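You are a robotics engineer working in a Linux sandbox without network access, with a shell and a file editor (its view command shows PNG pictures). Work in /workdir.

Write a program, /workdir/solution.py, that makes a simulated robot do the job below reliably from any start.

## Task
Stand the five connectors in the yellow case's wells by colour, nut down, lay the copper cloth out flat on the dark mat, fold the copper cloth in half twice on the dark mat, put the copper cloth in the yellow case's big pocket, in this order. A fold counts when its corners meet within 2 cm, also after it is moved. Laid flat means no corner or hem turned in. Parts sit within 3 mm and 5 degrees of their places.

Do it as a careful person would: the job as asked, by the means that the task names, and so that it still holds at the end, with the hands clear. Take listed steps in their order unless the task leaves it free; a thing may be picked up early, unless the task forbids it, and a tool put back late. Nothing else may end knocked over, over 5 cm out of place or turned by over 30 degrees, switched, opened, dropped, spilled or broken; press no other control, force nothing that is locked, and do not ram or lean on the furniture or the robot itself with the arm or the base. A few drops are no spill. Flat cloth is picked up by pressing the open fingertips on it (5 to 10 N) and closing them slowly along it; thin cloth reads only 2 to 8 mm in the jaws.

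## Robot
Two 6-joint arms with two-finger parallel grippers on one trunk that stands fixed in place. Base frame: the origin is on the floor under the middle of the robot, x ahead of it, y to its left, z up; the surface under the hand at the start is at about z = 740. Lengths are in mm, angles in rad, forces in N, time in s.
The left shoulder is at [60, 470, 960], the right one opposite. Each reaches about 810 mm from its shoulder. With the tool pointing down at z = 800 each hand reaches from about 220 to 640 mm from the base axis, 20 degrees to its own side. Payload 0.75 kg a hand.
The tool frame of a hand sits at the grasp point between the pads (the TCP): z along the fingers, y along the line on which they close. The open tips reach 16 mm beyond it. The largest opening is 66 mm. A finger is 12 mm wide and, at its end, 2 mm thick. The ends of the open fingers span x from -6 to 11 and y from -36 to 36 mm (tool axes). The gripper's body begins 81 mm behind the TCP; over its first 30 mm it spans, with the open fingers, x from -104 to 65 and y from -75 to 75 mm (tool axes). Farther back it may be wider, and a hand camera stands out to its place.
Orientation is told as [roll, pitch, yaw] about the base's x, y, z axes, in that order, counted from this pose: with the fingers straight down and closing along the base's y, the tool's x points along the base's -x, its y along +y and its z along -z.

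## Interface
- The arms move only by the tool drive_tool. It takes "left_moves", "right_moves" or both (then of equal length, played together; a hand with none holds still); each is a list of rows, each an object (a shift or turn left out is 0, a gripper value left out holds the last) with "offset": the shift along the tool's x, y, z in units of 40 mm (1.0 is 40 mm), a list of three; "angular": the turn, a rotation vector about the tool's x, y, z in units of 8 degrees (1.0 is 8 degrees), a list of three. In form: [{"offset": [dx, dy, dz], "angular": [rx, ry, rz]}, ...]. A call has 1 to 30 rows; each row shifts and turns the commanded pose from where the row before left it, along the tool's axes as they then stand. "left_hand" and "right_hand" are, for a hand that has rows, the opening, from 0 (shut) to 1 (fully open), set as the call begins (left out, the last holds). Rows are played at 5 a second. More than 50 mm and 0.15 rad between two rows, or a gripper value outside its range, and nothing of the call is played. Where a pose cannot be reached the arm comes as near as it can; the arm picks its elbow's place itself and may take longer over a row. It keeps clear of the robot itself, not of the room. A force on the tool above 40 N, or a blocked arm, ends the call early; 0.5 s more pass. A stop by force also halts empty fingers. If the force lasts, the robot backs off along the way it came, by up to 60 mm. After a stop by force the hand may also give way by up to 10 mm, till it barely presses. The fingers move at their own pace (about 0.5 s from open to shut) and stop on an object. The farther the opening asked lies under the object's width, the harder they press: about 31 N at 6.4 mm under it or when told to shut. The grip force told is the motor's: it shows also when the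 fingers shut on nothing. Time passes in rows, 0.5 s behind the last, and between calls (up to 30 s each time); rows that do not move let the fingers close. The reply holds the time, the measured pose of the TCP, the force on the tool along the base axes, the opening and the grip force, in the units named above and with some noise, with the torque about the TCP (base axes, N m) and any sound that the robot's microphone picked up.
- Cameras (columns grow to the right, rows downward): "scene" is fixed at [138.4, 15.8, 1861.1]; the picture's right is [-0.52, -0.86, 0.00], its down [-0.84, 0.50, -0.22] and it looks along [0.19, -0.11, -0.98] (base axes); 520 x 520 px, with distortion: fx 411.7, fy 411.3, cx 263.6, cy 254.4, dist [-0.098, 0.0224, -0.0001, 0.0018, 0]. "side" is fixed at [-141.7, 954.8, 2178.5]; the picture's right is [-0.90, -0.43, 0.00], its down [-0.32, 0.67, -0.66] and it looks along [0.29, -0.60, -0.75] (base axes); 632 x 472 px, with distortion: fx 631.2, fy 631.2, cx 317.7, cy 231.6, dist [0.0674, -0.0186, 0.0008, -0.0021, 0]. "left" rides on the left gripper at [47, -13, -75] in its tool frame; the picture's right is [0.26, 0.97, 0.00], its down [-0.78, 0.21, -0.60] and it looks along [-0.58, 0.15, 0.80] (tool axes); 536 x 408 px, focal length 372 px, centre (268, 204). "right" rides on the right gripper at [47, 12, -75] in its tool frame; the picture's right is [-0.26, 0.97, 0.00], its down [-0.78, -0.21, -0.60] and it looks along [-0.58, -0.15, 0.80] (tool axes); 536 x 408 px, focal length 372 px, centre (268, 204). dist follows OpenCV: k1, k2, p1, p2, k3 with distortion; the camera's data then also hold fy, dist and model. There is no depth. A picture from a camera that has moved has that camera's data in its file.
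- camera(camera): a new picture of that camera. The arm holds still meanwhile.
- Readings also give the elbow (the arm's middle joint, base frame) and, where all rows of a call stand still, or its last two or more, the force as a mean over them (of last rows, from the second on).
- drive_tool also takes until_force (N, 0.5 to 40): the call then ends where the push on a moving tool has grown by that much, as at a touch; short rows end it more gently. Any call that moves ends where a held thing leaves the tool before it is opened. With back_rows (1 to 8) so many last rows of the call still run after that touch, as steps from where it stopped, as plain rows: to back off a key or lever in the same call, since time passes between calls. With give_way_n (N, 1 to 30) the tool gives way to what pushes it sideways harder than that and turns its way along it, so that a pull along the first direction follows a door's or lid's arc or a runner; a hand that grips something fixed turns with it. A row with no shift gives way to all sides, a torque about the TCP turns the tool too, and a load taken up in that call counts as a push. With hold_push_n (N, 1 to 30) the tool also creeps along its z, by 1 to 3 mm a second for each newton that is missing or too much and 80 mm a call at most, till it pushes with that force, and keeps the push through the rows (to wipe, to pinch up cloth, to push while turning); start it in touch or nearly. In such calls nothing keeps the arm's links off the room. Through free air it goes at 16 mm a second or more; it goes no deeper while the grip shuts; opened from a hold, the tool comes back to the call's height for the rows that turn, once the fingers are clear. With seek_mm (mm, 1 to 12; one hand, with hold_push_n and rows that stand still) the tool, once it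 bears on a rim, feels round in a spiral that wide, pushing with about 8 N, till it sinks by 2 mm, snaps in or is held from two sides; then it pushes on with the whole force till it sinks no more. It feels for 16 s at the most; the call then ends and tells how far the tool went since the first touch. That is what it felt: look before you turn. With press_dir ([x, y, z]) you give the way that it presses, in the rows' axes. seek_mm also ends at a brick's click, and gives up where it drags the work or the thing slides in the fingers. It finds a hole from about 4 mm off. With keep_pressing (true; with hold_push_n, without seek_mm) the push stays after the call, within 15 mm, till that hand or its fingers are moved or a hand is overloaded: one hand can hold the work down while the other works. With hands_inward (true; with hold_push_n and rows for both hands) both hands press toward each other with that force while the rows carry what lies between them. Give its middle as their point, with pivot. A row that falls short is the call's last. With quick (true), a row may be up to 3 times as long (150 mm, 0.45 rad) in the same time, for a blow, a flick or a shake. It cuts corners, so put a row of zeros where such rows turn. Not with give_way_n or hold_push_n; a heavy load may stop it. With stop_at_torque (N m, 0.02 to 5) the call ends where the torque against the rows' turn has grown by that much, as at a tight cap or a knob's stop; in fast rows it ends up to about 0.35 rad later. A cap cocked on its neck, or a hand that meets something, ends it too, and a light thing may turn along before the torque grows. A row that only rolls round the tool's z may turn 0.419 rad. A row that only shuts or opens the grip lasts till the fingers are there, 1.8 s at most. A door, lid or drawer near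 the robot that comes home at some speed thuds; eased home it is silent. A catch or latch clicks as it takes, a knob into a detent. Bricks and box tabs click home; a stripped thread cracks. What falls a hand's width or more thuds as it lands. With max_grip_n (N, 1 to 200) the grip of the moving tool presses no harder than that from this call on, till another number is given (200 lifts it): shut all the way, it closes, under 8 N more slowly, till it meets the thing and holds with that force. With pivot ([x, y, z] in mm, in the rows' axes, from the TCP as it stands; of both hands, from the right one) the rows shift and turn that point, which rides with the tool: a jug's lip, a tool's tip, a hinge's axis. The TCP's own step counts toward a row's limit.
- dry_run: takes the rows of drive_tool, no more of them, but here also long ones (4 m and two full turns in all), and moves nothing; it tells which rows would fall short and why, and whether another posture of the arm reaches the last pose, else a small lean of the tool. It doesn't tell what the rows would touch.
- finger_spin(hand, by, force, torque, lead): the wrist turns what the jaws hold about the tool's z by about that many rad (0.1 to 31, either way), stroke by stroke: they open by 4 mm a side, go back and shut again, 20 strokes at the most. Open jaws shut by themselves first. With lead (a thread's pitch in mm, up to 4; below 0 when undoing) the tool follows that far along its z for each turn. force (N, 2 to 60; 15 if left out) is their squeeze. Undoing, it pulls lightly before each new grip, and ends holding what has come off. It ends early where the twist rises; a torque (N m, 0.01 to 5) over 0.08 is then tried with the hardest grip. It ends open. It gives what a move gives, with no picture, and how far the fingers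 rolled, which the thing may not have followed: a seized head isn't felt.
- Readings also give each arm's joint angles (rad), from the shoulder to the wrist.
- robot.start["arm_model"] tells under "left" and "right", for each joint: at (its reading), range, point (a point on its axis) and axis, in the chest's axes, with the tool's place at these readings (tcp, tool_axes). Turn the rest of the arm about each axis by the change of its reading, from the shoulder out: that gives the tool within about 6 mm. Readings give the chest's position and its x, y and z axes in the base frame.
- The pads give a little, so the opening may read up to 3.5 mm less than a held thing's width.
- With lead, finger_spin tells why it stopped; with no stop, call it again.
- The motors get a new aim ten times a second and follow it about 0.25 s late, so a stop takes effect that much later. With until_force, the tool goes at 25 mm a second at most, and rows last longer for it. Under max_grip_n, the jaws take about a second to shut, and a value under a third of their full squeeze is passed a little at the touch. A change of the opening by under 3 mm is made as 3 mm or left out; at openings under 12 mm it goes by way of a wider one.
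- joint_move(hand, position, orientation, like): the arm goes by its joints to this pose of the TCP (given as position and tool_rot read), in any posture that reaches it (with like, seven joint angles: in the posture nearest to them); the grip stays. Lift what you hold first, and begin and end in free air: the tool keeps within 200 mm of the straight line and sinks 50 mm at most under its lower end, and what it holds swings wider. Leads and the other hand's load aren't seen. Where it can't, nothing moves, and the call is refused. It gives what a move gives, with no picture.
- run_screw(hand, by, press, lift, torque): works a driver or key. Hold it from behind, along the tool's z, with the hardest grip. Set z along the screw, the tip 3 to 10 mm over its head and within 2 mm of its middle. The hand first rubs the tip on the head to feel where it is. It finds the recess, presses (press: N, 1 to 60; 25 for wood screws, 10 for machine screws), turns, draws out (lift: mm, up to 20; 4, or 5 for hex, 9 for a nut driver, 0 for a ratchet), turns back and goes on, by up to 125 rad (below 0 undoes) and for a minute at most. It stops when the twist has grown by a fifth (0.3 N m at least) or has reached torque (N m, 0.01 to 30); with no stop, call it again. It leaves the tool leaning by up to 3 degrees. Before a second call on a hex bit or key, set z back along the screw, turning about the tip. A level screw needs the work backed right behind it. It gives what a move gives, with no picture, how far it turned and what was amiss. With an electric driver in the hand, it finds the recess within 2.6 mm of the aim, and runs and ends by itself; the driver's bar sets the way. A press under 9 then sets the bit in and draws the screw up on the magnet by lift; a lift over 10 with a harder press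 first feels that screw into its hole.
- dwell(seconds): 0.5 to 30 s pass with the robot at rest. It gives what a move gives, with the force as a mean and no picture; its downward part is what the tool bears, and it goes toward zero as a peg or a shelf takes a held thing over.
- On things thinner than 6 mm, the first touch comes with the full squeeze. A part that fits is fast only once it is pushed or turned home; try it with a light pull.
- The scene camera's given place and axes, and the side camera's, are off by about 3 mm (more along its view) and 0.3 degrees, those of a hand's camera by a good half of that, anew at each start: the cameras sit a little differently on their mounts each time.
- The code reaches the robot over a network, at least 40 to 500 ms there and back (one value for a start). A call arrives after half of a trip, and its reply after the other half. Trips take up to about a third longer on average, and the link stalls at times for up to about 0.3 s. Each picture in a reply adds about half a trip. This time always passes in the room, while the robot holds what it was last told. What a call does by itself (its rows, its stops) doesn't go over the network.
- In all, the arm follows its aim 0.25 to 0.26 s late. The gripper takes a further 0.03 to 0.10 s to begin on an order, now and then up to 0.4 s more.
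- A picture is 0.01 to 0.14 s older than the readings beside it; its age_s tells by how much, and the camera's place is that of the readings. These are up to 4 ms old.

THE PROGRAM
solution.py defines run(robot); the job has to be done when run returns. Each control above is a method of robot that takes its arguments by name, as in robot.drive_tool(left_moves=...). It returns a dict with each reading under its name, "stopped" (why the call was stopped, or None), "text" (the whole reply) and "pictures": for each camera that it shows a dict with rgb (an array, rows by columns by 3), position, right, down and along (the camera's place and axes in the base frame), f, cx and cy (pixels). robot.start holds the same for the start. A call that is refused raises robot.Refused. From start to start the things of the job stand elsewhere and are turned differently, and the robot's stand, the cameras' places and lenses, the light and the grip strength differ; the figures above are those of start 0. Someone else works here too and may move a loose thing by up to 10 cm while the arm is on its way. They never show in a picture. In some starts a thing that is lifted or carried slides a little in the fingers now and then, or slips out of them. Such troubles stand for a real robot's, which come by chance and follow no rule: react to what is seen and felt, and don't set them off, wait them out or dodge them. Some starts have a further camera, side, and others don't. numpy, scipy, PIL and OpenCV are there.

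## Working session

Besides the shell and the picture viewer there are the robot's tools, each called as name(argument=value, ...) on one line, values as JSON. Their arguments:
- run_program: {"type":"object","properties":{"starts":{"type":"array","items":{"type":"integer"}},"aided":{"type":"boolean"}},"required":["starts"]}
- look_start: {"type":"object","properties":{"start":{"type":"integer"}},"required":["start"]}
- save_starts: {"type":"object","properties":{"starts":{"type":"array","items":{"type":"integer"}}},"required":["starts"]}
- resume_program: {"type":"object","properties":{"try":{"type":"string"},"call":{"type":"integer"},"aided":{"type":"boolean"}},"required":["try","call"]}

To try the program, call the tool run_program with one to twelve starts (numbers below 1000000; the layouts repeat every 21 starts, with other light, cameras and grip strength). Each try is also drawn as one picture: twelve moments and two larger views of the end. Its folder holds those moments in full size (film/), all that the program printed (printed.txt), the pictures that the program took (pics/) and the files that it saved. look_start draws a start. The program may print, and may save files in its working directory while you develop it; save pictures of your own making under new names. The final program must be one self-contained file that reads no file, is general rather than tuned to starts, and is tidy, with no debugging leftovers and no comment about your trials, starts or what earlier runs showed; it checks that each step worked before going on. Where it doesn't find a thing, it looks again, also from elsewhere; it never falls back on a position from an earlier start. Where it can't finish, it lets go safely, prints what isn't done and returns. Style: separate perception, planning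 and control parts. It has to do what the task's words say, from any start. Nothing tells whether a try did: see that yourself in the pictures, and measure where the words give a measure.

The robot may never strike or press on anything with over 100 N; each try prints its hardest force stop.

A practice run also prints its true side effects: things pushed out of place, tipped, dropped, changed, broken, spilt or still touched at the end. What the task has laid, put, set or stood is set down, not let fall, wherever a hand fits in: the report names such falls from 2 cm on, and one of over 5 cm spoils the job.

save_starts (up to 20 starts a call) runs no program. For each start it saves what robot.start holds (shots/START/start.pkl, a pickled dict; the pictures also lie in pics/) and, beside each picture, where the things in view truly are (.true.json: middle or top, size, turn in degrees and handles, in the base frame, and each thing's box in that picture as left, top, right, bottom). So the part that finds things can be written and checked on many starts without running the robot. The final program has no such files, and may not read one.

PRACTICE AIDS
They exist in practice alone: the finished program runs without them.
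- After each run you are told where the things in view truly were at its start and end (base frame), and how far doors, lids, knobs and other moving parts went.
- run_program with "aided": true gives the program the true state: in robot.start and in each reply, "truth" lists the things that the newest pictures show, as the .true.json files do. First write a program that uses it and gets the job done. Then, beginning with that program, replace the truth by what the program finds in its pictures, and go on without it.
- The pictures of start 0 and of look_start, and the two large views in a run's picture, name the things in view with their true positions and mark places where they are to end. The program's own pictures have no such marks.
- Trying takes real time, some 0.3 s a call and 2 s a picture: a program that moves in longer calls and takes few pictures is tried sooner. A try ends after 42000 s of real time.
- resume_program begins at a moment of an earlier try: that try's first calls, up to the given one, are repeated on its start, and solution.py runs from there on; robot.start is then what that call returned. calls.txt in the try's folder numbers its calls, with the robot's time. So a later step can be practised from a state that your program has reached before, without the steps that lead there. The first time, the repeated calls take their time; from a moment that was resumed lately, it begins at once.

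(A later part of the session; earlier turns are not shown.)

```bash
cd /workdir; cat src/30_connectors.py src/70_seating.py
```

```text
# ======================================================================================
# Perception: the connectors
# ======================================================================================

ANY = none_of()
NUT = [(0, 10), (18, 10)]


class Connector:
    """A connector's shape, in a frame with its origin under the nut and z along it.

    body and cap are stacks of circles (height, radius): the coloured part and the metal end.
    """

    # How far a fit may turn and shift it, in its own axes. Lying, its x points up.
    STANDING = np.array([1e-4, 1e-4, 1e-4, 10, 10, 1e-2])
    SEATED = np.array([0.01, 0.01, 1e-4, 0.7, 0.7, 10])
    HELD = np.array([0.008, 0.015, 1e-4, 1.0, 1.0, 3])
    LYING = np.array([0.3, 0.06, 1e-4, 1.0, 10, 10])

    def __init__(self, name, body, cap, grip_height, side_height):
        self.name, self.label = name, COLOUR[name]
        self.body, self.cap = np.array(body, float), cap
        self.grip_height, self.side_height = grip_height, side_height
        self.length = max(height for height, _ in body + cap)
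        self.radius = self.body[:, 1].max()

    @staticmethod
    def upright(where):
        return where[2, 2] > 0.9

    def middle(self, where):
        return moved(where, self.side_height * UP)

    @staticmethod
    def silhouette(view, where, circles, count):
        """Points round a stack as the camera sees it, their ways outward and along, and its hull."""
        ring = way(np.arange(40) * np.pi / 20).T
        points = np.vstack([at_height(ring * radius, height) for height, radius in circles])
        pixels = view.project(moved(where, points)).astype(np.float32)
        hull = cv2.convexHull(pixels, returnPoints=False)[:, 0]
        closed = np.r_[hull, hull[0]]
        steps = np.diff(pixels[closed], axis=0)
        run = np.r_[0, np.cumsum(norm(steps))]
        stations = (np.arange(count) + 0.5) / count * run[-1]
        rim = np.stack([np.interp(stations, run, points[closed, k]) for k in range(3)], 1)
        normals = -left_of(unit(steps[np.searchsorted(run, stations) - 1]))
        to_own = view.frame[:3, :2].T @ where[:3, :3]
        return rim, normals @ to_own, left_of(normals) @ to_own, pixels[hull]

    def outline(self, view, where):
        """The edges that show in this view, in the connector's own frame."""
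        if self.label == WHITE:
            stacks = [(self.body, 60, any_of(WHITE, SLATE), ANY)]
        else:
            stacks = [(self.body, 60, any_of(self.label), none_of(self.label))]
        stacks += [(self.cap, 40, none_of(self.label), ANY)] if self.cap else []
        stacks += [] if self.upright(where) else [(NUT, 40, none_of(self.label), none_of(self.label))]
        stacks.sort(key=lambda stack: norm(moved(where, np.mean(stack[0], 0)[0] * UP) - view.eye))
        parts, nearer = [], []
        for circles, count, inside, outside in stacks:
            *edges, hull = self.silhouette(view, where, circles, count)
            pixels = view.project(moved(where, edges[0]))
            free = [all(cv2.pointPolygonTest(other, tuple(p), True) < -2 for other in nearer) for p in pixels]
            parts.append(Outline(*edges, inside, outside)[np.array(free)])
            nearer.append(hull)
        return sum(parts[1:], parts[0])

    def fit(self, view, where, spread, reaches=(5, 3)):
        """Fits the connector's frame to the picture. Gives it and the share of edges that agree."""
        pivot = frame(np.eye(3), self.side_height * UP)
        outline = self.outline(view, where)

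        def place(x):
            return where @ pivot @ twist(x) @ np.linalg.inv(pivot)

        fit = fit_outline(view, lambda x: (outline.moved(place(x)), view.frame), np.zeros(6),
                          spread, reaches)
        if not fit or not self.filled(view, place(fit[0])):
            return where, 0.0
        where = place(fit[0])
        return where, self.outline(view, where).moved(where).agreeing(view).mean()

    def filled(self, view, where):
        """Whether the inside of its body's picture shows its colour."""
        rim = self.silhouette(view, where, self.body, 24)[0]
        inner = rim.mean(0) + np.linspace(0.2, 0.85, 5)[:, None, None] * (rim - rim.mean(0))
        pixels = view.project(moved(where, inner))
        own = view.shows(pixels, any_of(self.label)).mean()
        fitting = view.shows(pixels, any_of(self.label, WHITE, SLATE, DARK)).mean()
        return own > (0.15 if self.cap else 0.35) and fitting > 0.75

    def held(self, view, expected):
        """Its frame in the tool's, from the frame in which it was last seen there."""
        before = view.tool @ expected
        slides = np.arange(-12, 6.1, 0.5)[:, None] * UP
        best, best_share = before, 0.0
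        for tilt in np.arange(-15, 16, 3) * DEG:
            pivot = frame(np.eye(3), (self.grip_height - 8) * UP)
            where = before @ pivot @ twist(np.r_[0, tilt, 0, 0, 0, 0]) @ np.linalg.inv(pivot)
            shares = self.outline(view, where).moved(where).shares(view, slides, 0.6)
            shares = shares - 0.004 * norm(slides) - 0.5 * abs(tilt)
            if shares.max() > best_share:
                best, best_share = frame(np.eye(3), slides[shares.argmax()]) @ where, shares.max()
        where, share = self.fit(view, best, self.HELD)
        return np.linalg.inv(view.tool) @ where, share

    def patches(self, view):
        """Pixels in the middle of patches of this colour and about this width."""
        closing = np.ones((7, 7) if self.label == WHITE else (3, 3))
        mask = cv2.morphologyEx((view.labels == self.label).astype(np.uint8), cv2.MORPH_CLOSE, closing)
        depth = cv2.distanceTransform(np.pad(mask, 1), cv2.DIST_L2, 5)[1:-1, 1:-1]
        rows, columns = np.nonzero((depth == ndimage.maximum_filter(depth, 15)) & (depth > 1.3))
        pixels = np.c_[columns, rows]
        places = view.on_plane(pixels, CASE_RIM_Z)
        widths = depth[rows, columns] * ((places - view.eye) @ view.frame[:3, 2]) / view.focal[0]
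        least = 0.55 if self.label == WHITE else 0.12
        fitting = (widths > least * self.radius) & (widths < 1.8 * self.radius) & BENCH.holds(places)
        kept = []
        for k in sorted(np.flatnonzero(fitting), key=lambda k: -widths[k]):
            if all(norm(places[k] - places[other]) > 15 for other in kept):
                kept.append(k)
        return pixels[kept[:6]]

    def guesses(self, view, pixel, mat, case):
        """Frames in which it could stand or lie behind that pixel, each with its search's reach."""
        height = self.body[:, 0].mean() if self.label == GREEN else self.side_height
        for level in (TABLE_Z, RING_Z):
            for above in (height, self.radius):
                xy = view.on_plane(pixel, level + above)[:2]
                floor = support_z(xy, mat, case)
                if abs(floor - level) > 10 or norm(unplaced(case, xy) - (-110, 0)) > 420:
                    continue
                if above == height:
                    yield frame(np.eye(3), at_height(xy, floor)), 21
                    continue
                for angle in np.arange(0, 360, 12) * DEG:
                    axis = at_height(way(angle), 0.0)
                    axes = np.c_[UP, np.cross(axis, UP), axis]
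                    yield frame(axes, at_height(xy, floor + above) - self.side_height * axis), 6 if self.cap else 12

    def find(self, view, mat, case):
        """Its frame, standing or lying about, and the share of its edges that show; or None."""
        found = []
        for pixel in self.patches(view):
            tried = {True: [], False: []}
            for where, reach in self.guesses(view, pixel, mat, case):
                shift, share = self.outline(view, where).moved(where).best_shift(view, reach, 1.5)
                tried[self.upright(where)].append((share, frame(np.eye(3), shift) @ where))
            for upright, guesses in tried.items():
                for share, where in sorted(guesses, key=lambda guess: -guess[0])[:3]:
                    if share > 0.35:
                        found.append(self.fit(view, where, self.STANDING if upright else self.LYING))
        best = max(found, key=lambda fit: fit[1], default=(None, 0))
        return best if best[1] > 0.55 else None

    def in_well(self, view, well):
        """Its frame if it stands on the floor of the well at that place, else None."""
        where, share = self.fit(view, frame(np.eye(3), at_height(well, WELL_FLOOR_Z)), self.SEATED, (6, 4, 3))
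        print("   well", self.name, where[:3, 3] - at_height(well, WELL_FLOOR_Z), "%.2f" % share)
        return where if share > 0.5 and abs(where[2, 3] - WELL_FLOOR_Z) < 4 else None


SLEEVE, PLUG_END = [(27.2, 10), (46, 10), (47, 9)], [(47, 8), (56.5, 8)]
CONNECTORS = {c.name: c for c in (
    Connector("white", [(30, 16), (56.6, 16)], [], 50, 44),
    Connector("blue", SLEEVE, PLUG_END, 48, 37),
    Connector("orange", SLEEVE, PLUG_END, 48, 37),
    Connector("red", SLEEVE, PLUG_END, 48, 37),
    Connector("green", [(18.7, 8.5), (40, 8.4), (76, 6), (79, 5.2), (80, 4)], [], 48, 35))}


class Seating:
    """Stands the connectors in their wells with the right hand."""

    HAND = "right"
    CLEAR_Z = 842.0
    # Places to look from: offset in the case's frame, yaw (degrees).
    LOOKOUTS = [((-215, 50), 0), ((-200, -130), 0), ((-110, -190), -20), ((-170, -30), -60),
                ((-170, -30), 60), ((-230, 110), 50), ((-210, -220), -40), ((-20, -170), 20),
                ((-90, 20), 0), ((-150, 170), 20)]

    def __init__(self, job):
        self.job, self.rig, self.arm = job, job.rig, job.rig.arms[self.HAND]
        self.standing = {}
        self.seated = set()

    def well(self, connector):
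        return placed(self.job.case, WELLS[connector.name])

    def posts(self, but):
        """What stands in the fingers' way, as rows of [x, y, top, radius]."""
        wall = placed(self.job.case, CASE_OUTLINE.points[CASE_OUTLINE.rim])
        posts = [[*point, 0.0] for point in wall]
        for name, other in CONNECTORS.items():
            if other is not but and name in self.seated:
                posts.append([*self.well(other), WELL_FLOOR_Z + other.length, other.radius])
            elif other is not but and name in self.standing:
                posts.append([*self.standing[name][0], TABLE_Z + other.length, other.radius])
        return np.array(posts)

    def go_over(self, goal, **options):
        """Goes to a pose above everything on the table, rising first."""
        now = self.rig.pose(self.HAND)
        if self.rig.glide({self.HAND: [raised(now, max(0, min(goal[2], 900) - now[2])), goal]}, rest=1, **options):
            raise Setback("the hand was stopped on its way")

    def seat_seen(self, view, connector):
        """Whether the picture shows the connector standing on the floor of its well."""
        aim = frame(np.eye(3), at_height(self.well(connector), WELL_FLOOR_Z))
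        where, share = connector.fit(view, aim, connector.SEATED, (6, 4, 3))
        print("   seat", connector.name, where[:3, 3] - aim[:3, 3], where[:2, 2] / DEG, share, connector.filled(view, where))
        return share > 0.5 and norm(where[:3, 3] - aim[:3, 3]) < 6 and connector.filled(view, where) > 0.8

    def look_round(self):
        """Looks from one place after another till all loose connectors are found."""
        self.standing = {}
        for offset, yaw in self.LOOKOUTS:
            goal = self.arm.reaching(placed(self.job.case, offset), 980, yaw * DEG)
            if goal is None:
                continue
            self.go_over(goal, pace=45, gaps={self.HAND: FULL_GAP})
            view = self.rig.look(self.HAND)
            for name in set(CONNECTORS) - self.seated:
                found = CONNECTORS[name].find_standing(view, self.job.case)
                if found and found[1] > self.standing.get(name, (None, 0))[1]:
                    self.standing[name] = found
            if len(self.standing) + len(self.seated) == len(CONNECTORS):
                break
        print("standing", self.standing)

    def spot(self, connector):
        """Looks again at a standing connector and gives its place."""
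        found = connector.find_standing(self.rig.look(self.HAND), self.job.case)
        if not found:
            raise Setback(f"the {connector.name} connector is not where it was")
        self.standing[connector.name] = found
        return found[0]

    def pick_up(self, connector):
        """Grips the standing connector. Gives its frame in the tool's."""
        rig, hand, gap = self.rig, self.HAND, 2 * connector.radius + 18
        xy, z = self.standing[connector.name][0], TABLE_Z + connector.grip_height
        for _ in range(4):
            grip = roomy_pose(self.arm, xy, z, gap, self.posts(connector), self.arm.bearing(xy))
            if grip is None:
                raise Setback(f"the {connector.name} connector is out of reach")
            self.go_over(raised(grip, self.CLEAR_Z + TIP + 10 - z), pace=40, gaps={hand: FULL_GAP})
            xy = self.spot(connector)
            if norm(xy - grip[:2]) < 6:
                break
        over_top = connector.length + TIP + 12 - connector.grip_height
        grip[:2] = xy
        rig.glide({hand: [raised(grip, over_top + 10)]}, pace=12, gaps={hand: gap}, heed=0.5)
        rig.descend({hand: grip}, [over_top])
        xy = self.spot(connector)
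        if norm(xy - grip[:2]) > 6:
            raise Setback(f"the {connector.name} connector has been moved")
        grip[:2] = xy
        rig.descend({hand: grip}, np.linspace(over_top, 0, 5)[1:])
        print("  grip", connector.name, "yaw %.0f room %.0f" % (grip[3] / DEG, finger_room(grip, gap, self.posts(connector))), (rig.pose(hand) - grip)[:3])
        rig.still([hand], 4, gaps={hand: 0})
        tool = rig.tool(hand)
        held = frame(np.linalg.inv(tool[:3, :3]) @ turn(grip[3] * UP), moved(np.linalg.inv(tool), at_height(xy, TABLE_Z)))
        held[1, 3] = 0
        del self.standing[connector.name]
        return self.held_frame(connector, rig.look(hand), held)

    def held_frame(self, connector, view, expected):
        """Where the connector now sits in the tool's frame."""
        if self.rig.gap(self.HAND) < connector.radius:
            raise Setback(f"the {connector.name} connector is not in the fingers")
        where, share = connector.fit(view, view.tool @ expected, connector.HELD, (25, 12, 6, 3))
        held = np.linalg.inv(view.tool) @ where
        print("   held", held[:3, 3], held[:2, 2] / DEG, "was", expected[:3, 3], "share %.2f" % share, "gap", self.rig.gap(self.HAND))
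        return held if share > 0.35 else expected

    def over_well(self, connector, held, yaw):
        """The hand's pose that has the nut upright at the mouth of the well."""
        mouth = frame(turn(yaw * UP), at_height(self.well(connector), RING_Z))
        return pose_of(mouth @ np.linalg.inv(held), yaw)

    def depth(self, held):
        return RING_Z - (self.rig.tool(self.HAND) @ held)[2, 3]

    def aim_at_well(self, connector, held):
        """Looks at the well and the connector. Gives its frame in the tool's, or None if the case is gone."""
        view = self.rig.look(self.HAND)
        held = self.held_frame(connector, view, held)
        case = case_near(view, self.job.case)
        if case is None:
            return None
        print("   case", placed(case, WELLS[connector.name]) - self.well(connector), (case[2] - self.job.case[2]) / DEG)
        self.job.case = case
        return held

    def put_in(self, connector, held):
        """Carries the connector to its well and lowers it to the floor."""
        rig, hand, gap = self.rig, self.HAND, 2 * connector.radius + 12
        for attempt in range(6):
            z = WELL_FLOOR_Z + connector.grip_height
            room = roomy_pose(self.arm, self.well(connector), z, gap, self.posts(connector), rig.pose(hand)[3])
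            if room is None:
                raise Setback("the wells are out of reach")
            self.go_over(raised(self.over_well(connector, held, room[3]), self.CLEAR_Z - RING_Z), pace=25)
            for heights in ([], [34, 26, 19], [13, 8, 3]):
                rig.descend({hand: self.over_well(connector, held, room[3])}, heights)
                seen = self.aim_at_well(connector, held)
                if seen is None:
                    break
                held = seen
            if seen is None:
                self.go_over(raised(rig.pose(hand), 60))
                self.job.find_landmarks()
                continue
            mouth = self.over_well(connector, held, room[3])
            print("  mouth", (rig.pose(hand) - mouth)[:3], (rig.pose(hand) - mouth)[3:] / DEG)
            rig.descend({hand: mouth}, [-3])
            print("  in", (rig.pose(hand) - mouth)[:3], rig.force(hand))
            if self.press_home(held):
                rig.still([hand], 3, gaps={hand: gap})
                return
        raise Setback(f"the {connector.name} connector does not go into its well")

    def press_home(self, held):
        """Pushes down lightly till the nut sinks no more. Gives whether it is on the well's floor."""
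        depth, stalls = self.depth(held), 0
        for _ in range(8):
            self.rig.still([self.HAND], 5, hold_push_n=5)
            before, depth = depth, self.depth(held)
            print("   push depth %.1f" % depth, self.rig.force(self.HAND))
            stalls = stalls + 1 if depth - before < 1 else 0
            if stalls >= (1 if depth > 19 else 2):
                break
        return depth > 17

    def seat(self, connector):
        self.put_in(connector, self.pick_up(connector))
        now = self.rig.pose(self.HAND)
        self.rig.glide({self.HAND: [raised(now, 25), raised(now, self.CLEAR_Z + TIP + 10 - now[2])]}, pace=12, rest=1)
        if self.seat_seen(self.rig.look(self.HAND), connector):
            self.seated.add(connector.name)
        else:
            raise Setback(f"the {connector.name} connector does not stand in its well")

    def run(self):
        """Gives the names of the connectors that could not be seated."""
        self.look_round()
        for _ in range(12):
            waiting = [c for name, c in CONNECTORS.items() if name in self.standing]
            if not waiting:
                break
            try:
                self.seat(waiting[0])
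            except Setback as setback:
                print("SETBACK", setback)
                self.look_round()
        return sorted(set(CONNECTORS) - self.seated)
```

```bash
cd /workdir/dev; cat harness.py build.py lib.py c5.py e31.py e30.py t31.py t32.py t33.py res.sh; ls /workdir; ls /workdir/runs* 2>/dev/null | tail -30; nproc
```

```text
# ---- development harness
import pickle, base64, zlib, traceback
np.set_printoptions(suppress=True, precision=2, linewidth=200)
import builtins, io
OUT = []
def print(*a):
    f = io.StringIO(); builtins.print(*a, file=f); OUT.append(f.getvalue())
VIEWS = []; NCALL = [0]; CHECK = {}
_call, _look = Rig.call, Rig.look
def call(self, control, **a):
    r = _call(self, control, **a); NCALL[0] += 1
    if r.get("stopped"): print("  [%d] stopped:" % NCALL[0], r["stopped"])
    odd = [l for l in r.get("text", "").split("\n") if l != "taken" and not any(l.startswith(k) for k in ("clock", "left_", "right_", "chest", "left joints allow", "right joints allow"))]
    if odd: print("  [%d] text:" % NCALL[0], odd)
    snapshot(); return r
def look(self, camera):
    v = _look(self, camera)
    VIEWS.append(dict(call=NCALL[0], camera=camera, frame=v.frame, tool=v.tool, joints=v.joints, tone=v.tone, gap=getattr(v, 'gap', None), truth=self.readings.get("truth"),
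                      poses={h: self.pose(h) for h in HANDS}, gaps={h: self.gap(h) for h in HANDS}))
    return v
Rig.call, Rig.look = call, look
JOB = [None]; FROM = [None]
def snapshot():
    j = JOB[0]
    if j is None: return
    r = j.rig
    CHECK[NCALL[0]] = pickle.dumps(dict(job={k: v for k, v in j.__dict__.items() if isinstance(v, (np.ndarray, int, float, str, bool, tuple, type(None)))},
        rig={k: v for k, v in r.__dict__.items() if k not in ("robot", "arms", "aims")}, errors={h: r.arms[h].errors for h in HANDS}))
def cloth_truth(j):
    for t in j.rig.readings.get("truth") or []:
        if t["name"] == "copper cloth": return t
def tell(j, tag=""):
    t = cloth_truth(j)
    print("[%d] %s" % (NCALL[0], tag), "t=%.0f" % j.rig.readings["clock"], "gaps", j.rig.gap("left"), j.rig.gap("right"),
          t and (np.array(t["own_corners"]).astype(int).tolist(), t["lies_open"], t["top_z"]))
class _Start:
    def __init__(s, r): s.start = r
def run(robot):
    if STATES:
        sts = [(k, pickle.loads(zlib.decompress(base64.b64decode(v)))) for k, v in STATES.items()]
        key, st = min(sts, key=lambda s: abs(s[1]["rig"]["readings"]["clock"] - robot.start["clock"]) + 50 * np.abs(np.subtract(s[1]["rig"]["readings"]["left_joint angles"], robot.start["left_joint angles"])).sum())
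        STATE_CALL = key[1]; FROM[0] = key; print("resumed", key, st["rig"]["readings"]["clock"], robot.start["clock"])
        job = Job(_Start(st["rig"]["readings"])); job.rig.robot = robot
        job.__dict__.update(st["job"]); job.rig.__dict__.update(st["rig"]); NCALL[0] = STATE_CALL
        for h in HANDS: job.rig.arms[h].errors = st["errors"][h]
    else:
        job = Job(robot)
    JOB[0] = job
    try:
        experiment(job)
    except Exception:
        builtins.print('EXCEPTION')
        print("".join(l for l in traceback.format_exc().splitlines(True) if "^^" not in l and "~~" not in l)[-600:])
    finally:
        pickle.dump(dict(views=VIEWS, check=CHECK), open("log.pkl", "wb"))
        open("log.txt", "w").write("".join(OUT))
import sys,glob,pickle,base64,zlib
# build.py a.py,b.py [run call]...
src=''.join(open(f).read() for f in sorted(glob.glob('/workdir/src/*.py')))
if len(sys.argv)>1:
    st={}
    for run,c in zip(sys.argv[2::2],sys.argv[3::2]):
        st[run,int(c)]=base64.b64encode(zlib.compress(pickle.load(open(f'/workdir/runs/{run}/log.pkl','rb'))['check'][int(c)])).decode()
    src+=open('/workdir/dev/harness.py').read()+f'\nSTATES={st!r}\n'+''.join(open(f).read() for f in sys.argv[1].split(','))
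compile(src,'solution.py','exec')
open('/workdir/solution.py','w').write(src)
import glob,json,pickle,time,sys,os
exec(''.join(open(f).read() for f in sorted(glob.glob('/workdir/src/*.py'))))
from u import truth
np.set_printoptions(suppress=True,precision=2,linewidth=200)
def views(run,only=None):
    run='/workdir/runs/'+run; V=pickle.load(open(run+'/log.pkl','rb'))['views']
    fs=[f for f in sorted(glob.glob(run+'/pics/*.png'),key=lambda f:int(os.path.basename(f).split('_')[0])) if not os.path.basename(f).startswith('000')][-len(V):]
    out=[]
    for f,d in zip(fs,V):
        assert d['camera'] in f,(f,d['camera'])
        if only and not only(d): continue
        p=json.load(open(f[:-4]+'.json')); p['rgb']=cv2.imread(f)[:,:,::-1]; v=View(p,d['tone']); v.frame=d['frame']; v.tool=d['tool']; v.joints=d['joints']; v.gap=d['gap']; v.info=d; v.file=f; v.call=d['call']; v.camera=d['camera']; out.append(v)
    return out
def state(run,call):
    return pickle.loads(pickle.load(open('/workdir/runs/'+run+'/log.pkl','rb'))['check'][call])
def sheet(ims,cols,name='a'):
    ims=[i if i.ndim==3 else np.dstack([i]*3) for i in ims]; ims=[np.clip(i,0,255).astype(np.uint8) for i in ims]
    H=max(i.shape[0] for i in ims)+2;W=max(i.shape[1] for i in ims)+2
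    ims=[np.pad(i,((0,H-i.shape[0]),(0,W-i.shape[1]),(0,0))) for i in ims]
    while len(ims)%cols: ims.append(np.zeros((H,W,3),np.uint8))
    cv2.imwrite(f'/workdir/pics/{name}.png',np.vstack([np.hstack(ims[i:i+cols]) for i in range(0,len(ims),cols)])[:,:,::-1])
def txt(im,s,xy=(3,13)):
    im=np.ascontiguousarray(np.clip(im,0,255).astype(np.uint8)); cv2.putText(im,str(s),xy,0,.45,(255,255,0),1); return im
def ortho(v,plan,z=742):
    return v.sample(v.rgb,v.project(at_height(plan.xy,z)))
def up(im): return np.ascontiguousarray(np.swapaxes(im,0,1)[::-1,::-1])
PAL=np.array([(70,80,100),(150,110,60),(230,200,0),(255,0,0),(255,130,0),(0,60,255),(0,200,0),(255,160,170),(255,255,255),(0,0,0),(90,0,90)],np.uint8)
def crop(im,px,r,s=1):
    o=cv2.getRectSubPix(np.clip(im,0,255).astype(np.uint8),(2*r,2*r),tuple(float(a) for a in px)); return cv2.resize(o,None,fx=s,fy=s,interpolation=cv2.INTER_NEAREST)
def overlay(v,o,r=75,s=3,centre=None):
    px=v.project(o.points); c=np.rint(px.mean(0) if centre is None else centre); im=crop(v.rgb*1.4,c-.5,r,s); ok=o.agreeing(v)
    for p,k in zip(px,ok): cv2.circle(im,tuple(np.rint((p-c+r+.5)*s-.5).astype(int)),1,(0,255,255) if k else (255,0,255),-1)
    return im

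def I(a): return str(np.rint(a).astype(int).tolist()).replace(' ','')
def _fmt(a):
    if isinstance(a,Tip): return 'Tip(%s,%d,f%.0f)'%(I(a.xy),heading(a.outward)/DEG,a.flaw)
    if isinstance(a,dict): return '{'+' '.join(k[0]+':'+_fmt(v) for k,v in a.items())+'}'
    if isinstance(a,(Shape,list)): return ''
    if isinstance(a,np.ndarray): return I(a)
    return '%.2f'%a if isinstance(a,float) else str(a)
SUM=[]; TRACE=[False]
def _wrap(cls,name,after=None,short=None,before=None):
    f=getattr(cls,name)
    def g(self,*a,**k):
        if short: print('[%d] %s'%(NCALL[0],name.upper()),*[_fmt(x) for x in a]); SUM.append(short)
        if before: before(self,*a,**k)
        try: r=f(self,*a,**k)
        except Setback as e:
            if short: print('   SETBACK',e); SUM.append('!')
            raise
        if after: after(self,r,*a,**k)
        return r
    setattr(cls,name,g)
def corners_now(job):
    t=cloth_truth(job)
    return np.array(t['own_corners'],float) if t else None
def _shape(self,shape):
    t=cloth_truth(self.job); F=shape.frame(); ends=shape.ends()
    c=np.array(t['own_corners']) if t else np.zeros((4,3))
    print('[%d] SHAPE %.3f/%s'%(NCALL[0],shape.share,t and t['lies_open']),'len %.0f h %.0f'%(norm(ends[0].xy-ends[1].xy),shape.apex(ends)[1]),'true',I(c))
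    if shape.share>.68 or isinstance(self,Folding): print('      frame',I(F),I(side_lengths(F)),[_fmt(d) for d in shape.dents(6)])
    SUM.append('%d'%(100*t['lies_open']) if t else '?')
    if isinstance(self,Folding) and t:
        D=norm(c[:,None]-c[None]); Dxy=norm(c[:,None,:2]-c[None,:,:2])
        if t['lies_open']>.4: m=lambda D:np.sort(D,1)[:,1].max()
        else: m=lambda D:D.max()
        print('      MEET xy %.0f xyz %.0f'%(m(Dxy),m(D))); SUM.append('(%.0f/%.0f)'%(m(Dxy),m(D)))
def trace(self,tag,hands=HANDS):
    "true corners in each hand's hold axes: outward, left, height over the mat (from the fingertips in xy)"
    c=None
    for h in hands:
        self.rig.look(h); c2=corners_now(self.job); c=c if c2 is None else c2; VIEWS[-1].update(tag=tag,stage=[s for s in SUM if s[0] in 'DSLBFW'][-1],held={k:dict(v.__dict__) for k,v in self.held.items()},targets={k:(v.xy,v.outward) for k,v in getattr(self,'targets',{}).items()})
    if c is None: print('   [%d] %s no truth'%(NCALL[0],tag)); return
    out=[]
    for h in hands:
        tp=self.tips(h); d=norm(c-tp); k=np.argsort(d); T=self.rig.tool(h)
        out.append('%s g%.1f at%s %s'%(h[0],self.rig.gap(h),I(tp-(0,0,742)),' '.join('%d%s'%(j,I(c[j]-tp)) for j in sorted(k) if d[j]<75)))
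    print('   [%d] %s'%(NCALL[0],tag),' | '.join(out))
def _touch(self,r,poses,gap,push):
    print('   touch %d'%gap,*['%s miss%s at%s yaw %.0f lean %.0f'%(h[0],I((self.rig.pose(h)-p)[:3]),I(self.tips(h)[:2]),p[3]/DEG,norm(p[4:])/DEG) for h,p in poses.items()])
    if TRACE[0]: trace(self,'down',list(poses))
def _shut(self,r,hands,push):
    if TRACE[0]: trace(self,'shut',hands)
    else: print('   gaps',[self.rig.gap(h) for h in hands])
def _take(self,r,*a,**k): print('   took',_fmt(r))
def _prerelease(self,poses,*a,**k):
    print('   targets',_fmt(getattr(self,'targets',{})))
    if TRACE[0]: trace(self,'over',list(poses))
_wrap(Handling,'shape',_shape); _wrap(Handling,'touch_down',_touch); _wrap(Handling,'shut',_shut); _wrap(Handling,'take',_take); _wrap(Handling,'release',before=_prerelease)
for n,s in (('drag_out','D'),('stretch_diagonal','S'),('lay_by_edge','L'),('brush','B')): _wrap(Spreading,n,short=s)
for n,s in (('fold_once','F1'),('fold_again','F2'),('stow','W')): _wrap(Folding,n,short=s)
def _finder(name):
    f=globals()[name]
    def g(view,tip,z,slack):
        r=f(view,tip,z,slack); print('     %s %d %s'%(name,slack,I(tip.xy)),r and I(r.xy-tip.xy)); return r
    globals()[name]=g
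_finder('corner_near'); _finder('tip_near')

def release(self, poses, gap=22):
    self.rig.descend(poses, [14, 6, 0])
    if TRACE[0]: trace(self,'low',list(poses))
    self.rig.still(poses, 2, gaps=dict.fromkeys(poses, gap))
    if TRACE[0]: trace(self,'open',list(poses))
    self.move([self.lift_off(poses, 25), self.lift_off(poses, 55)], pace=12)
    if TRACE[0]: self.rig.still(poses,1,gaps=dict.fromkeys(poses,66)); trace(self,'away',list(poses))
Handling.release=release; _wrap(Handling,'release',before=_prerelease)
def experiment(job):
    try:
        rng=np.random.default_rng(int(1e3*np.abs(job.rig.readings['left_wrist_force']).sum()+1e4*np.abs(job.rig.readings['right_wrist_force']).sum()))
        if not STATES: job.survey()
        print('mat',job.mat,'case',job.case)
        S=Spreading(job); S.MOST_STEPS=5; S.MOST_DENT=16; F=Folding(job)
        try: shape=S.run()
        except Setback as e:
            shape=S.shape()
            if shape.share<.9: raise
        k=int(rng.integers(2)); h=int(rng.choice([5,11])); SUM.append('p%dh%d'%(k,h)); print(SUM[-1])
        if k: ONE_LAYER.insert(0,(28,7,5,1.5*DEG))
        F.HEIGHTS=(h,h+4); TRACE[0]=True
        F.fold_once(shape); shape=F.shape(); F.fold_again(shape); shape=F.shape(); F.stow(shape); F.shape()
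    finally: builtins.print(*SUM)
def experiment(job):
    try:
        TRACE[0]=True; F=Folding(job); shape=F.shape()
        F.fold_once(shape); shape=F.shape(); F.fold_again(shape); shape=F.shape(); F.stow(shape); job.rig.look('right'); F.shape()
    finally: builtins.print(*SUM)
from lib import *
# t31.py run_prefix : per fold and hand, where tips are at each trace, in hold axes (outward, lateral, z)
def I(a): return str(np.rint(a).astype(int).tolist()).replace(' ','')
stage=sys.argv[2]
for run in sorted(glob.glob('/workdir/runs/%s_*'%sys.argv[1]),key=lambda r:int(r.split('start')[1])):
    V=pickle.load(open(run+'/log.pkl','rb'))['views']; log=open(run+'/log.txt').read()
    var=[l for l in log.split('\n') if l.startswith('p') and 'h' in l][:1]
    T=[v for v in V if v.get('stage')==stage]
    for h in HANDS:
        out=[]; ks=None
        for v in T:
            if v['camera']!=h: continue
            t=[t for w in T if abs(w['call']-v['call'])<=1 and w['tag']==v['tag'] for t in w['truth'] or [] if 'cloth' in t['name']]
            if not t: continue
            c=np.array(t[0]['own_corners'],float); p=v['poses'][h]; tips=moved(frame_of(p),TIP*UP)
            if v['tag'] in('down','shut'):
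                if v['tag']=='down':
                    o=left_of(way(p[3])); o=o*np.sign(o@(tips[:2]-c[:,:2].mean(0))); org=tips[:2]-o*v['gaps'][h]/2
                    ks=[k for k in np.argsort(norm(c-tips)) if norm(c[k]-tips)<60]; 
                    out.append('| g%d z%d'%(v['gaps'][h],tips[2]-742))
                    sgn=1 if h=='left' else -1
                ax=np.array([o,sgn*left_of(o)])
                if v['tag']=='shut': out.append('shut%s g%.1f'%(I(ax@(tips[:2]-org)),v['gaps'][h])); org=tips[:2]
                out+=[I(np.r_[ax@(c[k,:2]-org),c[k,2]-(742 if v['tag']=='down' else tips[2])]) for k in ks]
            elif v['tag'] in('low','away') and ks:
                if v['tag']=='low':
                    o=v['targets'][h][1]; org=tips[:2]; ax=np.array([o,-sgn*left_of(o)]); others=[k for k in range(4) if k not in ks and norm(c[k]-tips)<70]
                    out.append('low z%d'%(tips[2]-742))
                else: out.append('away')
                out+=[I(np.r_[ax@(c[k,:2]-org),c[k,2]-742]) for k in ks]
                if v['tag']=='away': out+=['tgt'+I(ax@(v['targets'][h][0]-org))]+['lo'+I(np.r_[ax@(c[k,:2]-org),c[k,2]-742]) for k in others]
        if out: print(run.split('start')[1],*var,h[0],*out)
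from lib import *
# t32.py prefix stage n : first n hand views of a stage per start, as ortho crops round the true corners
import re
ims=[]; n=int(sys.argv[3]); R=45
for run in sorted(glob.glob('/workdir/runs/%s_*'%sys.argv[1]),key=lambda r:int(r.split('start')[1])):
    m=re.search(r'\[(\d+)\] '+sys.argv[2],open(run+'/log.txt').read())
    if not m: continue
    c0=int(m.group(1)); vs=views(os.path.basename(run),lambda d:c0<=d['call']<=c0+14)
    sc=vs[0]; c=np.array([t for t in sc.info['truth'] if 'cloth' in t['name']][0]['own_corners'],float)
    mid=c[:,:2].mean(0); pl=Plan(mid-200,mid+200,400/200); im=np.clip(ortho(sc,pl)*1.5,0,255).astype(np.uint8)
    for k in c: cv2.circle(im,tuple(np.rint(pl.to_cells(k)).astype(int)),2,(0,255,0),1)
    ims.append(txt(up(im),run.split('start')[1]))
    for v in vs[1:n+1]:
        tp=moved(v.tool,(TIP+40)*UP); k=c[norm(c-tp).argmin()]
        im=crop(v.rgb*1.5,v.project(k),100); cv2.circle(im,(100,100),2,(0,255,0),1); ims.append(txt(im,'%s z%d'%(v.camera[0],k[2]-742)))
sheet(ims,2*(n+1))
from lib import *
# t33.py prefix STAGE starts.. : pictures from a stage on
import re
ims=[]; n=int(sys.argv[3])
for s in sys.argv[4:]:
    run='%s_start%s'%(sys.argv[1],s); m=re.search(r'\[(\d+)\] '+sys.argv[2],open('/workdir/runs/'+run+'/log.txt').read())
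    vs=views(run,lambda d:d['call']>=int(m.group(1)))[:n]; row=[]
    for v in vs:
        if v.camera=='scene':
            t=[t for t in v.info['truth'] if 'cloth' in t['name']][0]; c=np.array(t['own_corners'],float); sh=Shape.seen_in(v)
            r=max(125,np.ptp(sh.points,axis=0).max()/2+20); pl=Plan(sh.middle-r,sh.middle+r,r/110); im=np.clip(ortho(v,pl)*1.5,0,255).astype(np.uint8)
            for k in c: cv2.circle(im,tuple(np.rint(pl.to_cells(k)).astype(int)),2,(0,255,0),1)
            im=up(im)
        else: im=cv2.resize(np.clip(v.rgb*1.4,0,255).astype(np.uint8)[:340,70:470],(260,221),interpolation=cv2.INTER_AREA)
        row.append(txt(im,'%s %s%d %s'%(s,v.camera[0],v.call,v.info.get('tag',''))))
    ims+=row+[np.zeros((9,9,3))]*(n-len(row))
sheet(ims,n)
#!/bin/bash
date; cd /workdir/runs; R=$(ls | tail -1); echo $R; cat $R/log.txt | grep -v "text: \['stopped" | sed 's/, /,/g'; cd ../dev; python3 t25.py $R ${1:-5} ${2:-0} ${3:-9999} $4
dev
mont.py
pics
runs
shots
solution.py
src
start0
sum.py
sum.txt
037_start12
037_start2
037_start4
037_start5
037_start6
037_start7
037_start8
037_start9
038_start11
039_start11
040_start11
041_start11
042_start11
043_start11
044_start11
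045_start11
046_start0
046_start1
046_start10
046_start11
046_start2
046_start3
046_start4
046_start5
046_start6
046_start7
046_start8
046_start9
047_start11
048_start11
2
```

```bash
cd /workdir/dev; python3 t31.py 046 F1; cat t22.py
```

```text
0 p0h5 l | g33 z3 [-26,10,1] shut[20,1] g0.0 [-48,9,-3] | g43 z4 shut[25,2] g0.0
0 p0h5 r | g33 z1 [23,10,1] shut[5,0] g1.9 [-3,13,2]
1 p1h5 l | g27 z5 [16,16,3] shut[2,1] g1.2 [1,16,-6] low z8 [-2,18,4] away [23,-17,11] tgt[21,10] lo[17,9,2]
1 p1h5 r | g28 z2 [19,11,1] shut[4,-2] g0.0 [5,10,-3] | g34 z2 [25,9,4] shut[5,-1] g1.6 [3,3,13] low z6 [1,4,21] away [29,-9,8] tgt[24,7] lo[20,9,1]
2 p0h5 l | g33 z3 [22,4,1] shut[3,-1] g1.7 [-3,5,-3] low z9 [1,3,4] away [10,-1,15] tgt[26,11] lo[29,13,4]
2 p0h5 r | g33 z1 [28,8,1] shut[4,0] g1.7 [0,2,11] low z5 [0,-1,18] away [29,-3,15] tgt[23,4] lo[18,3,1]
3 p1h5 l | g27 z6 [4,20,0] shut[4,-1] g0.0 [-1,21,-8] | g33 z6 [7,24,1] shut[1,0] g1.8 [-2,24,-2]
3 p1h5 r | g28 z2 [11,18,0] shut[5,-2] g0.0 [7,18,-3] | g33 z2 [15,15,1] shut[6,0] g0.0 [0,14,-3] | g43 z2 [17,17,1] shut[4,0] g0.0 [-2,15,-3] | g56 z1 [26,29,2] shut[3,-1] g0.0 [10,29,-1]
4 p1h11 l | g28 z4 [23,4,4] shut[3,0] g1.3 [1,4,5] low z15 [-2,5,20] away [5,10,31] tgt[16,4] lo[1,19,1]
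4 p1h11 r | g28 z2 [20,6,1] shut[4,-1] g0.0 [3,6,-3] | g34 z2 [24,8,5] shut[4,-1] g1.7 [3,9,8] low z15 [2,11,19] away [24,7,16] tgt[23,11] lo[15,7,1]
5 p0h11 l | g34 z4 [31,5,1] shut[2,0] g1.6 [4,0,12] low z12 [-4,6,25] away [21,7,6] tgt[22,10] lo[17,17,1]
5 p0h11 r | g33 z1 [26,10,8] shut[4,-1] g1.9 [2,12,14] low z10 [-4,18,27] away [17,6,11] tgt[22,7] lo[17,14,1]
6 p0h11 l | g35 z4 [17,13,11] shut[4,-1] g2.1 [2,14,7] low z16 [0,11,25] away [25,-1,21] tgt[28,9] lo[30,11,14]
6 p0h11 r | g33 z2 [24,7,1] shut[3,0] g1.9 [0,3,9] low z13 [-1,1,23] away [28,-2,13] tgt[22,9] lo[8,6,11]
8 p1h5 l | g28 z8 [20,15,1] shut[2,0] g1.6 [0,16,-1]
8 p1h5 r | g28 z2 [0,23,0] shut[4,-1] g0.0 [-4,24,-1] | g34 z1 [-2,21,0] shut[5,0] g0.0 [-7,21,-2] | g43 z0 [-11,29,1] shut[26,4] g0.0 [-37,25,1] | g55 z0 shut[17,-1] g0.0
9 p1h5 l | g28 z5 [15,15,1] shut[2,0] g1.4 [0,18,-6] low z8 [-1,15,4] away [-6,20,9] tgt[16,12] lo[15,12,1]
9 p1h5 r | g27 z0 [17,0,1] shut[6,-1] g0.0 [10,-1,0] | g34 z0 [25,7,1] shut[5,0] g1.9 [-1,6,7] low z7 [2,5,12] away [14,-4,42] tgt[25,4] lo[19,3,1]
10 p0h5 l | g34 z5 [8,15,22] shut[3,-1] g1.7 [-3,15,17] low z7 [-2,13,26] away [17,9,7] tgt[24,9] lo[21,9,1]
10 p0h5 r | g34 z0 [28,10,5] shut[3,-1] g1.7 [0,3,13] low z6 [2,0,20] away [32,-8,14] tgt[24,2] lo[18,5,1]
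11 p0h11 l | g34 z6 [25,21,2] shut[6,0] g6.5 [-1,7,1] low z16 [3,4,18] away [-6,15,12] tgt[27,10] lo[25,11,1]
11 p0h11 r | g33 z1 [8,12,1] shut[3,0] g2.4 [4,12,-1] low z11 [-15,1,3] away [-16,6,4] tgt[28,9] lo[23,2,1]
from lib import *
# dry plan of the folds with a fake rig; hand to hand room
st=state('030_start10',253)
rd=st['rig']['readings']
SPH=np.array([(0,0,-5,10),(0,0,-50,26),(-3,55,-98,32),(-3,-55,-98,32),(-3,0,-98,36),(-92,0,-112,33),(-55,0,-135,18),(52,0,-85,20),(0,0,-150,35),(0,0,-200,38)],float)
def room(a,b):
    A,B=moved(frame_of(a),SPH[:,:3]),moved(frame_of(b),SPH[:,:3]); D=norm(A[:,None]-B[None])-SPH[:,3][:,None]-SPH[:,3][None]
    return D.min(),np.unravel_index(D.argmin(),D.shape)
class FakeRig:
    def __init__(s):
        s.arms={h:Arm(rd['arm_model'][h],np.array(rd['chest position'])) for h in HANDS}; s.P=dict(PARK); s.g=dict.fromkeys(HANDS,2.); s.worst=(999,); s.log=[]; s.q={}
    def pose(s,h): return s.P[h]
    def tool(s,h): return frame_of(s.P[h])
    def gap(s,h): return 2.
    def look(s,c): return None
    def glide(s,paths,**k):
        n=len(next(iter(paths.values()))); worst=(999,); bad=0; jump=0
        for i in range(n):
            a=dict(s.P)
            for t in np.linspace(0,1,9)[1:]:
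                for h in paths:
                    s.P[h]=a[h]+t*(paths[h][i]-a[h]); q=s.arms[h].joints_for(s.P[h],0.0); bad+=q is None
                    if q is not None:
                        if h in s.q: jump=max(jump,np.abs(q-s.q[h]).max())
                        s.q[h]=q
                r=room(s.P['left'],s.P['right']); worst=min(worst,(round(r[0]),tuple(map(int,r[1])),i))
        s.log.append((worst,bad,round(jump/DEG),[np.round(s.q[h][3:5],2).tolist() for h in paths],{h[0]:(s.P[h][:3].round().astype(int).tolist(),(s.P[h][3:]/DEG).round().astype(int).tolist()) for h in paths}))
    def descend(s,goals,heights,offset=raised,**k): s.glide({h:[offset(g,z) for z in heights] for h,g in goals.items()})
    def settle(s,goals,**k): s.glide({h:[g] for h,g in goals.items()})
    def still(s,*a,**k): pass
    def drive(s,*a,**k): pass
import lib; lib.tip_near=lambda v,tip,z,s:tip; lib.corner_near=lambda v,tip,z,s:tip
for f in [a for a in sys.argv[1:] if a.endswith('.py')]:
    exec(open(f).read(),lib.__dict__); lib.trace=lambda *a,**k:None; lib.print=lambda *a,**k:None; lib.NCALL=[0]; lib.VAR.update(follow=1,taut=10,height=8,ybias=1.5)
def rect(c,w,h,a): 
    P=placed(np.r_[c,a*DEG],SQUARE*(w/2,h/2)); return Shape(np.vstack([np.linspace(a,b,200,endpoint=False) for a,b in zip(P,np.roll(P,-1,0))]))
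for mat,a in (((430,-30),0),((480,-80),5),((480,20),-5)):
    class J: pass
    j=J(); j.rig=FakeRig(); j.mat=np.r_[mat,0.]; j.case=j.mat+(5,-345,0); j.touch=np.array([2.,2.]); c=cloth_place(j.mat)
    F=Folding(j); S=Spreading(j)
    sq=rect(c,322,322,a); cs=sq.corners()
    for name,f in (('F1',lambda:F.fold_once(sq)),('F2',lambda:F.fold_again(rect(c-(80,0),163,324,a))),('W',lambda:F.stow(rect((c[0]-80,-65),163,163,a))),
                   ('Lfar',lambda:S.lay_by_edge({'left':cs[2],'right':cs[1]},sq)),('Lnear',lambda:S.lay_by_edge({'left':cs[3],'right':cs[0]},sq)),
                   ('D',lambda:S.drag_out(Tip((390,175),(-1,-1)),rect((450,280),200,200,0))),('S',lambda:S.stretch_diagonal({'left':Tip((400,380),(0,1)),'right':Tip((400,-80),(0,-1))}))):
        j.rig.P=dict(PARK); j.rig.log=[]; j.rig.q={}
        try: f()
        except Setback as e: print('SETBACK',e)
        L=j.rig.log; print(mat,a,name,'room',min(l[0] for l in L),'bad',[l[1] for l in L],'jump',[l[2] for l in L])
        if name in sys.argv[1:]:
            for l in L: print('    ',l)
```

```bash
cd /workdir/dev; python3 t31.py 046 F2 | cut -c1-260; for s in 0 1 2 3 4 5 6 7 8 9 10 11; do echo "== $s"; sed '/FOLD_ONCE/,$d' ../runs/046_start$s/log.txt | grep -E "SHAPE|LAY_BY|gaps|STRETCH|DRAG|BRUSH" | sed 's/SHAPE [0-9.]*\///; s/ true.*//; s/{.*//; s/Tip.*//; s/\[[0-9]*\] //' | tr '\n' ';' | sed 's/  */ /g'; echo; done
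```

```text
2 p0h5 l | g45 z3 shut[-2,1] g2.3
2 p0h5 r | g43 z1 [33,-2,4] [15,-17,15] shut[5,0] g2.3 [1,-7,3] [2,-5,20] low z10 [1,-7,15] [4,-1,30] away [6,1,24] [20,5,19] tgt[33,-9] lo[22,-13,1] lo[31,-11,1]
5 p0h11 l | g43 z4 shut[-2,1] g2.6
5 p0h11 r | g43 z4 [24,-4,1] [29,-14,6] shut[8,0] g2.6 [-1,-4,2] [-1,-14,-2] low z16 [-2,-4,20] [1,-16,34] away [-11,-21,28] [29,-13,24] tgt[32,-7] lo[23,-13,5] lo[24,-3,1]
6 p0h11 l | g44 z3 shut[6,-5] g1.7
6 p0h11 r | g43 z3 [18,0,15] [21,-13,13] shut[-2,6] g2.3 [2,-2,5] [3,-16,15] low z16 [0,0,22] [-2,-12,38] away [15,1,28] [15,-17,38] tgt[29,-13] lo[13,-9,1] lo[28,-18,1]
9 p1h5 l | g44 z4 shut[5,1] g2.7
9 p1h5 r | g43 z8 [27,-9,1] [10,6,4] shut[5,-1] g2.7 [21,-9,-8] [1,-4,7] low z11 [-79,-61,13] [5,1,20] away [-77,-59,11] [24,5,19] tgt[34,-9] lo[30,-8,1] lo[25,-6,19]
10 p0h5 l | g44 z4 shut[6,-1] g2.3
10 p0h5 r | g44 z3 [30,-12,7] [34,-11,1] shut[10,0] g2.1 [3,-19,5] [1,-12,6] low z8 [0,-16,20] [2,-7,19] away [18,-20,18] [13,-2,13] tgt[29,-12] lo[14,-1,1] lo[32,-21,4]
== 0
0.19 len 235 h 116;DRAG_OUT ; gaps [0.0]; gaps [2.3];0.3 len 340 h 74;DRAG_OUT ; gaps [0.0]; gaps [1.5];0.41 len 351 h 118;DRAG_OUT ; gaps [2.1];0.28 len 392 h 96;STRETCH_DIAGONAL ; gaps [0.0, 2.7]; gaps [1.3];0.49 len 435 h 223;LAY_BY_EDGE ; gaps [0.4, 1.7]; gaps [1.7];0.9 len 421 h 230;
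== 1
0.21 len 226 h 96;DRAG_OUT ; gaps [1.6];0.36 len 437 h 105;STRETCH_DIAGONAL ; gaps [1.6, 1.6];0.55 len 452 h 226;LAY_BY_EDGE ; gaps [1.8, 1.4];0.88 len 448 h 207;LAY_BY_EDGE ; gaps [1.8, 2.0];0.98 len 448 h 219;
== 2
0.23 len 227 h 92;DRAG_OUT ; gaps [1.7];0.47 len 443 h 109;STRETCH_DIAGONAL ; gaps [1.4, 1.7];0.57 len 443 h 226;LAY_BY_EDGE ; gaps [1.7, 1.7];0.96 len 461 h 215;
== 3
0.17 len 222 h 98;DRAG_OUT ; gaps [1.5];0.33 len 357 h 71;DRAG_OUT ; gaps [1.8];0.31 len 376 h 81;DRAG_OUT ; gaps [1.8];0.37 len 441 h 94;STRETCH_DIAGONAL ; gaps [1.8, 1.8];0.51 len 450 h 215;LAY_BY_EDGE ; gaps [1.5, 1.8];0.94 len 457 h 213;
== 4
0.24 len 234 h 99;DRAG_OUT ; gaps [1.7];0.36 len 438 h 82;STRETCH_DIAGONAL ; gaps [1.7, 0.0]; gaps [1.7];0.49 len 442 h 209;LAY_BY_EDGE ; gaps [1.7, 1.7];0.91 len 432 h 204;BRUSH ;0.94 len 454 h 217;BRUSH ;0.93 len 442 h 218;
== 5
0.19 len 223 h 86;DRAG_OUT ; gaps [1.9];0.38 len 449 h 92;STRETCH_DIAGONAL ; gaps [1.6, 1.9];0.54 len 441 h 218;LAY_BY_EDGE ; gaps [1.9, 2.5];0.95 len 460 h 214;LAY_BY_EDGE ; gaps [1.8, 1.6];0.96 len 461 h 223;BRUSH ;1.0 len 456 h 229;
== 6
0.21 len 248 h 119;DRAG_OUT ; gaps [1.7];0.36 len 419 h 73;STRETCH_DIAGONAL ; gaps [1.7, 1.7];0.56 len 432 h 234;LAY_BY_EDGE ; gaps [2.1, 2.1];0.92 len 437 h 230;LAY_BY_EDGE ; gaps [2.3, 1.9];0.92 len 462 h 207;LAY_BY_EDGE ; gaps [1.7, 1.9];0.97 len 457 h 218;
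== 7
0.19 len 222 h 84;DRAG_OUT ; gaps [2.0];0.43 len 349 h 171;DRAG_OUT ; gaps [1.7];0.33 len 375 h 89;DRAG_OUT ; gaps [3.2];0.33 len 363 h 103;DRAG_OUT ; gaps [1.7];0.34 len 368 h 102;DRAG_OUT ; gaps [2.3];0.54 len 447 h 93;
== 8
0.2 len 232 h 98;DRAG_OUT ; gaps [0.0]; gaps [2.8];0.31 len 316 h 136;DRAG_OUT ; gaps [2.4];0.49 len 391 h 170;LAY_BY_EDGE ; gaps [3.2, 2.8];0.66 len 386 h 186;LAY_BY_EDGE ; gaps [2.4, 2.0];0.99 len 454 h 225;BRUSH ;0.98 len 455 h 227;
== 9
0.23 len 228 h 97;DRAG_OUT ; gaps [1.6];0.41 len 427 h 107;STRETCH_DIAGONAL ; gaps [1.9, 1.6];0.57 len 463 h 210;LAY_BY_EDGE ; gaps [1.9, 1.9];0.96 len 462 h 214;
== 10
0.21 len 227 h 91;DRAG_OUT ; gaps [1.7];0.39 len 446 h 102;STRETCH_DIAGONAL ; gaps [1.5, 1.7];0.51 len 435 h 210;LAY_BY_EDGE ; gaps [2.1, 1.9];0.96 len 460 h 219;BRUSH ;0.98 len 458 h 219;
== 11
0.22 len 235 h 96;DRAG_OUT ; gaps [0.0]; gaps [1.9];0.4 len 426 h 82;STRETCH_DIAGONAL ; gaps [2.4, 2.6];0.51 len 426 h 216;LAY_BY_EDGE ; gaps [1.9, 0.0]; gaps [3.1];0.81 len 442 h 209;LAY_BY_EDGE ; gaps [2.2, 2.4];0.99 len 462 h 220;LAY_BY_EDGE ; gaps [2.4, 1.9];0.96 len 448 h 220;
```

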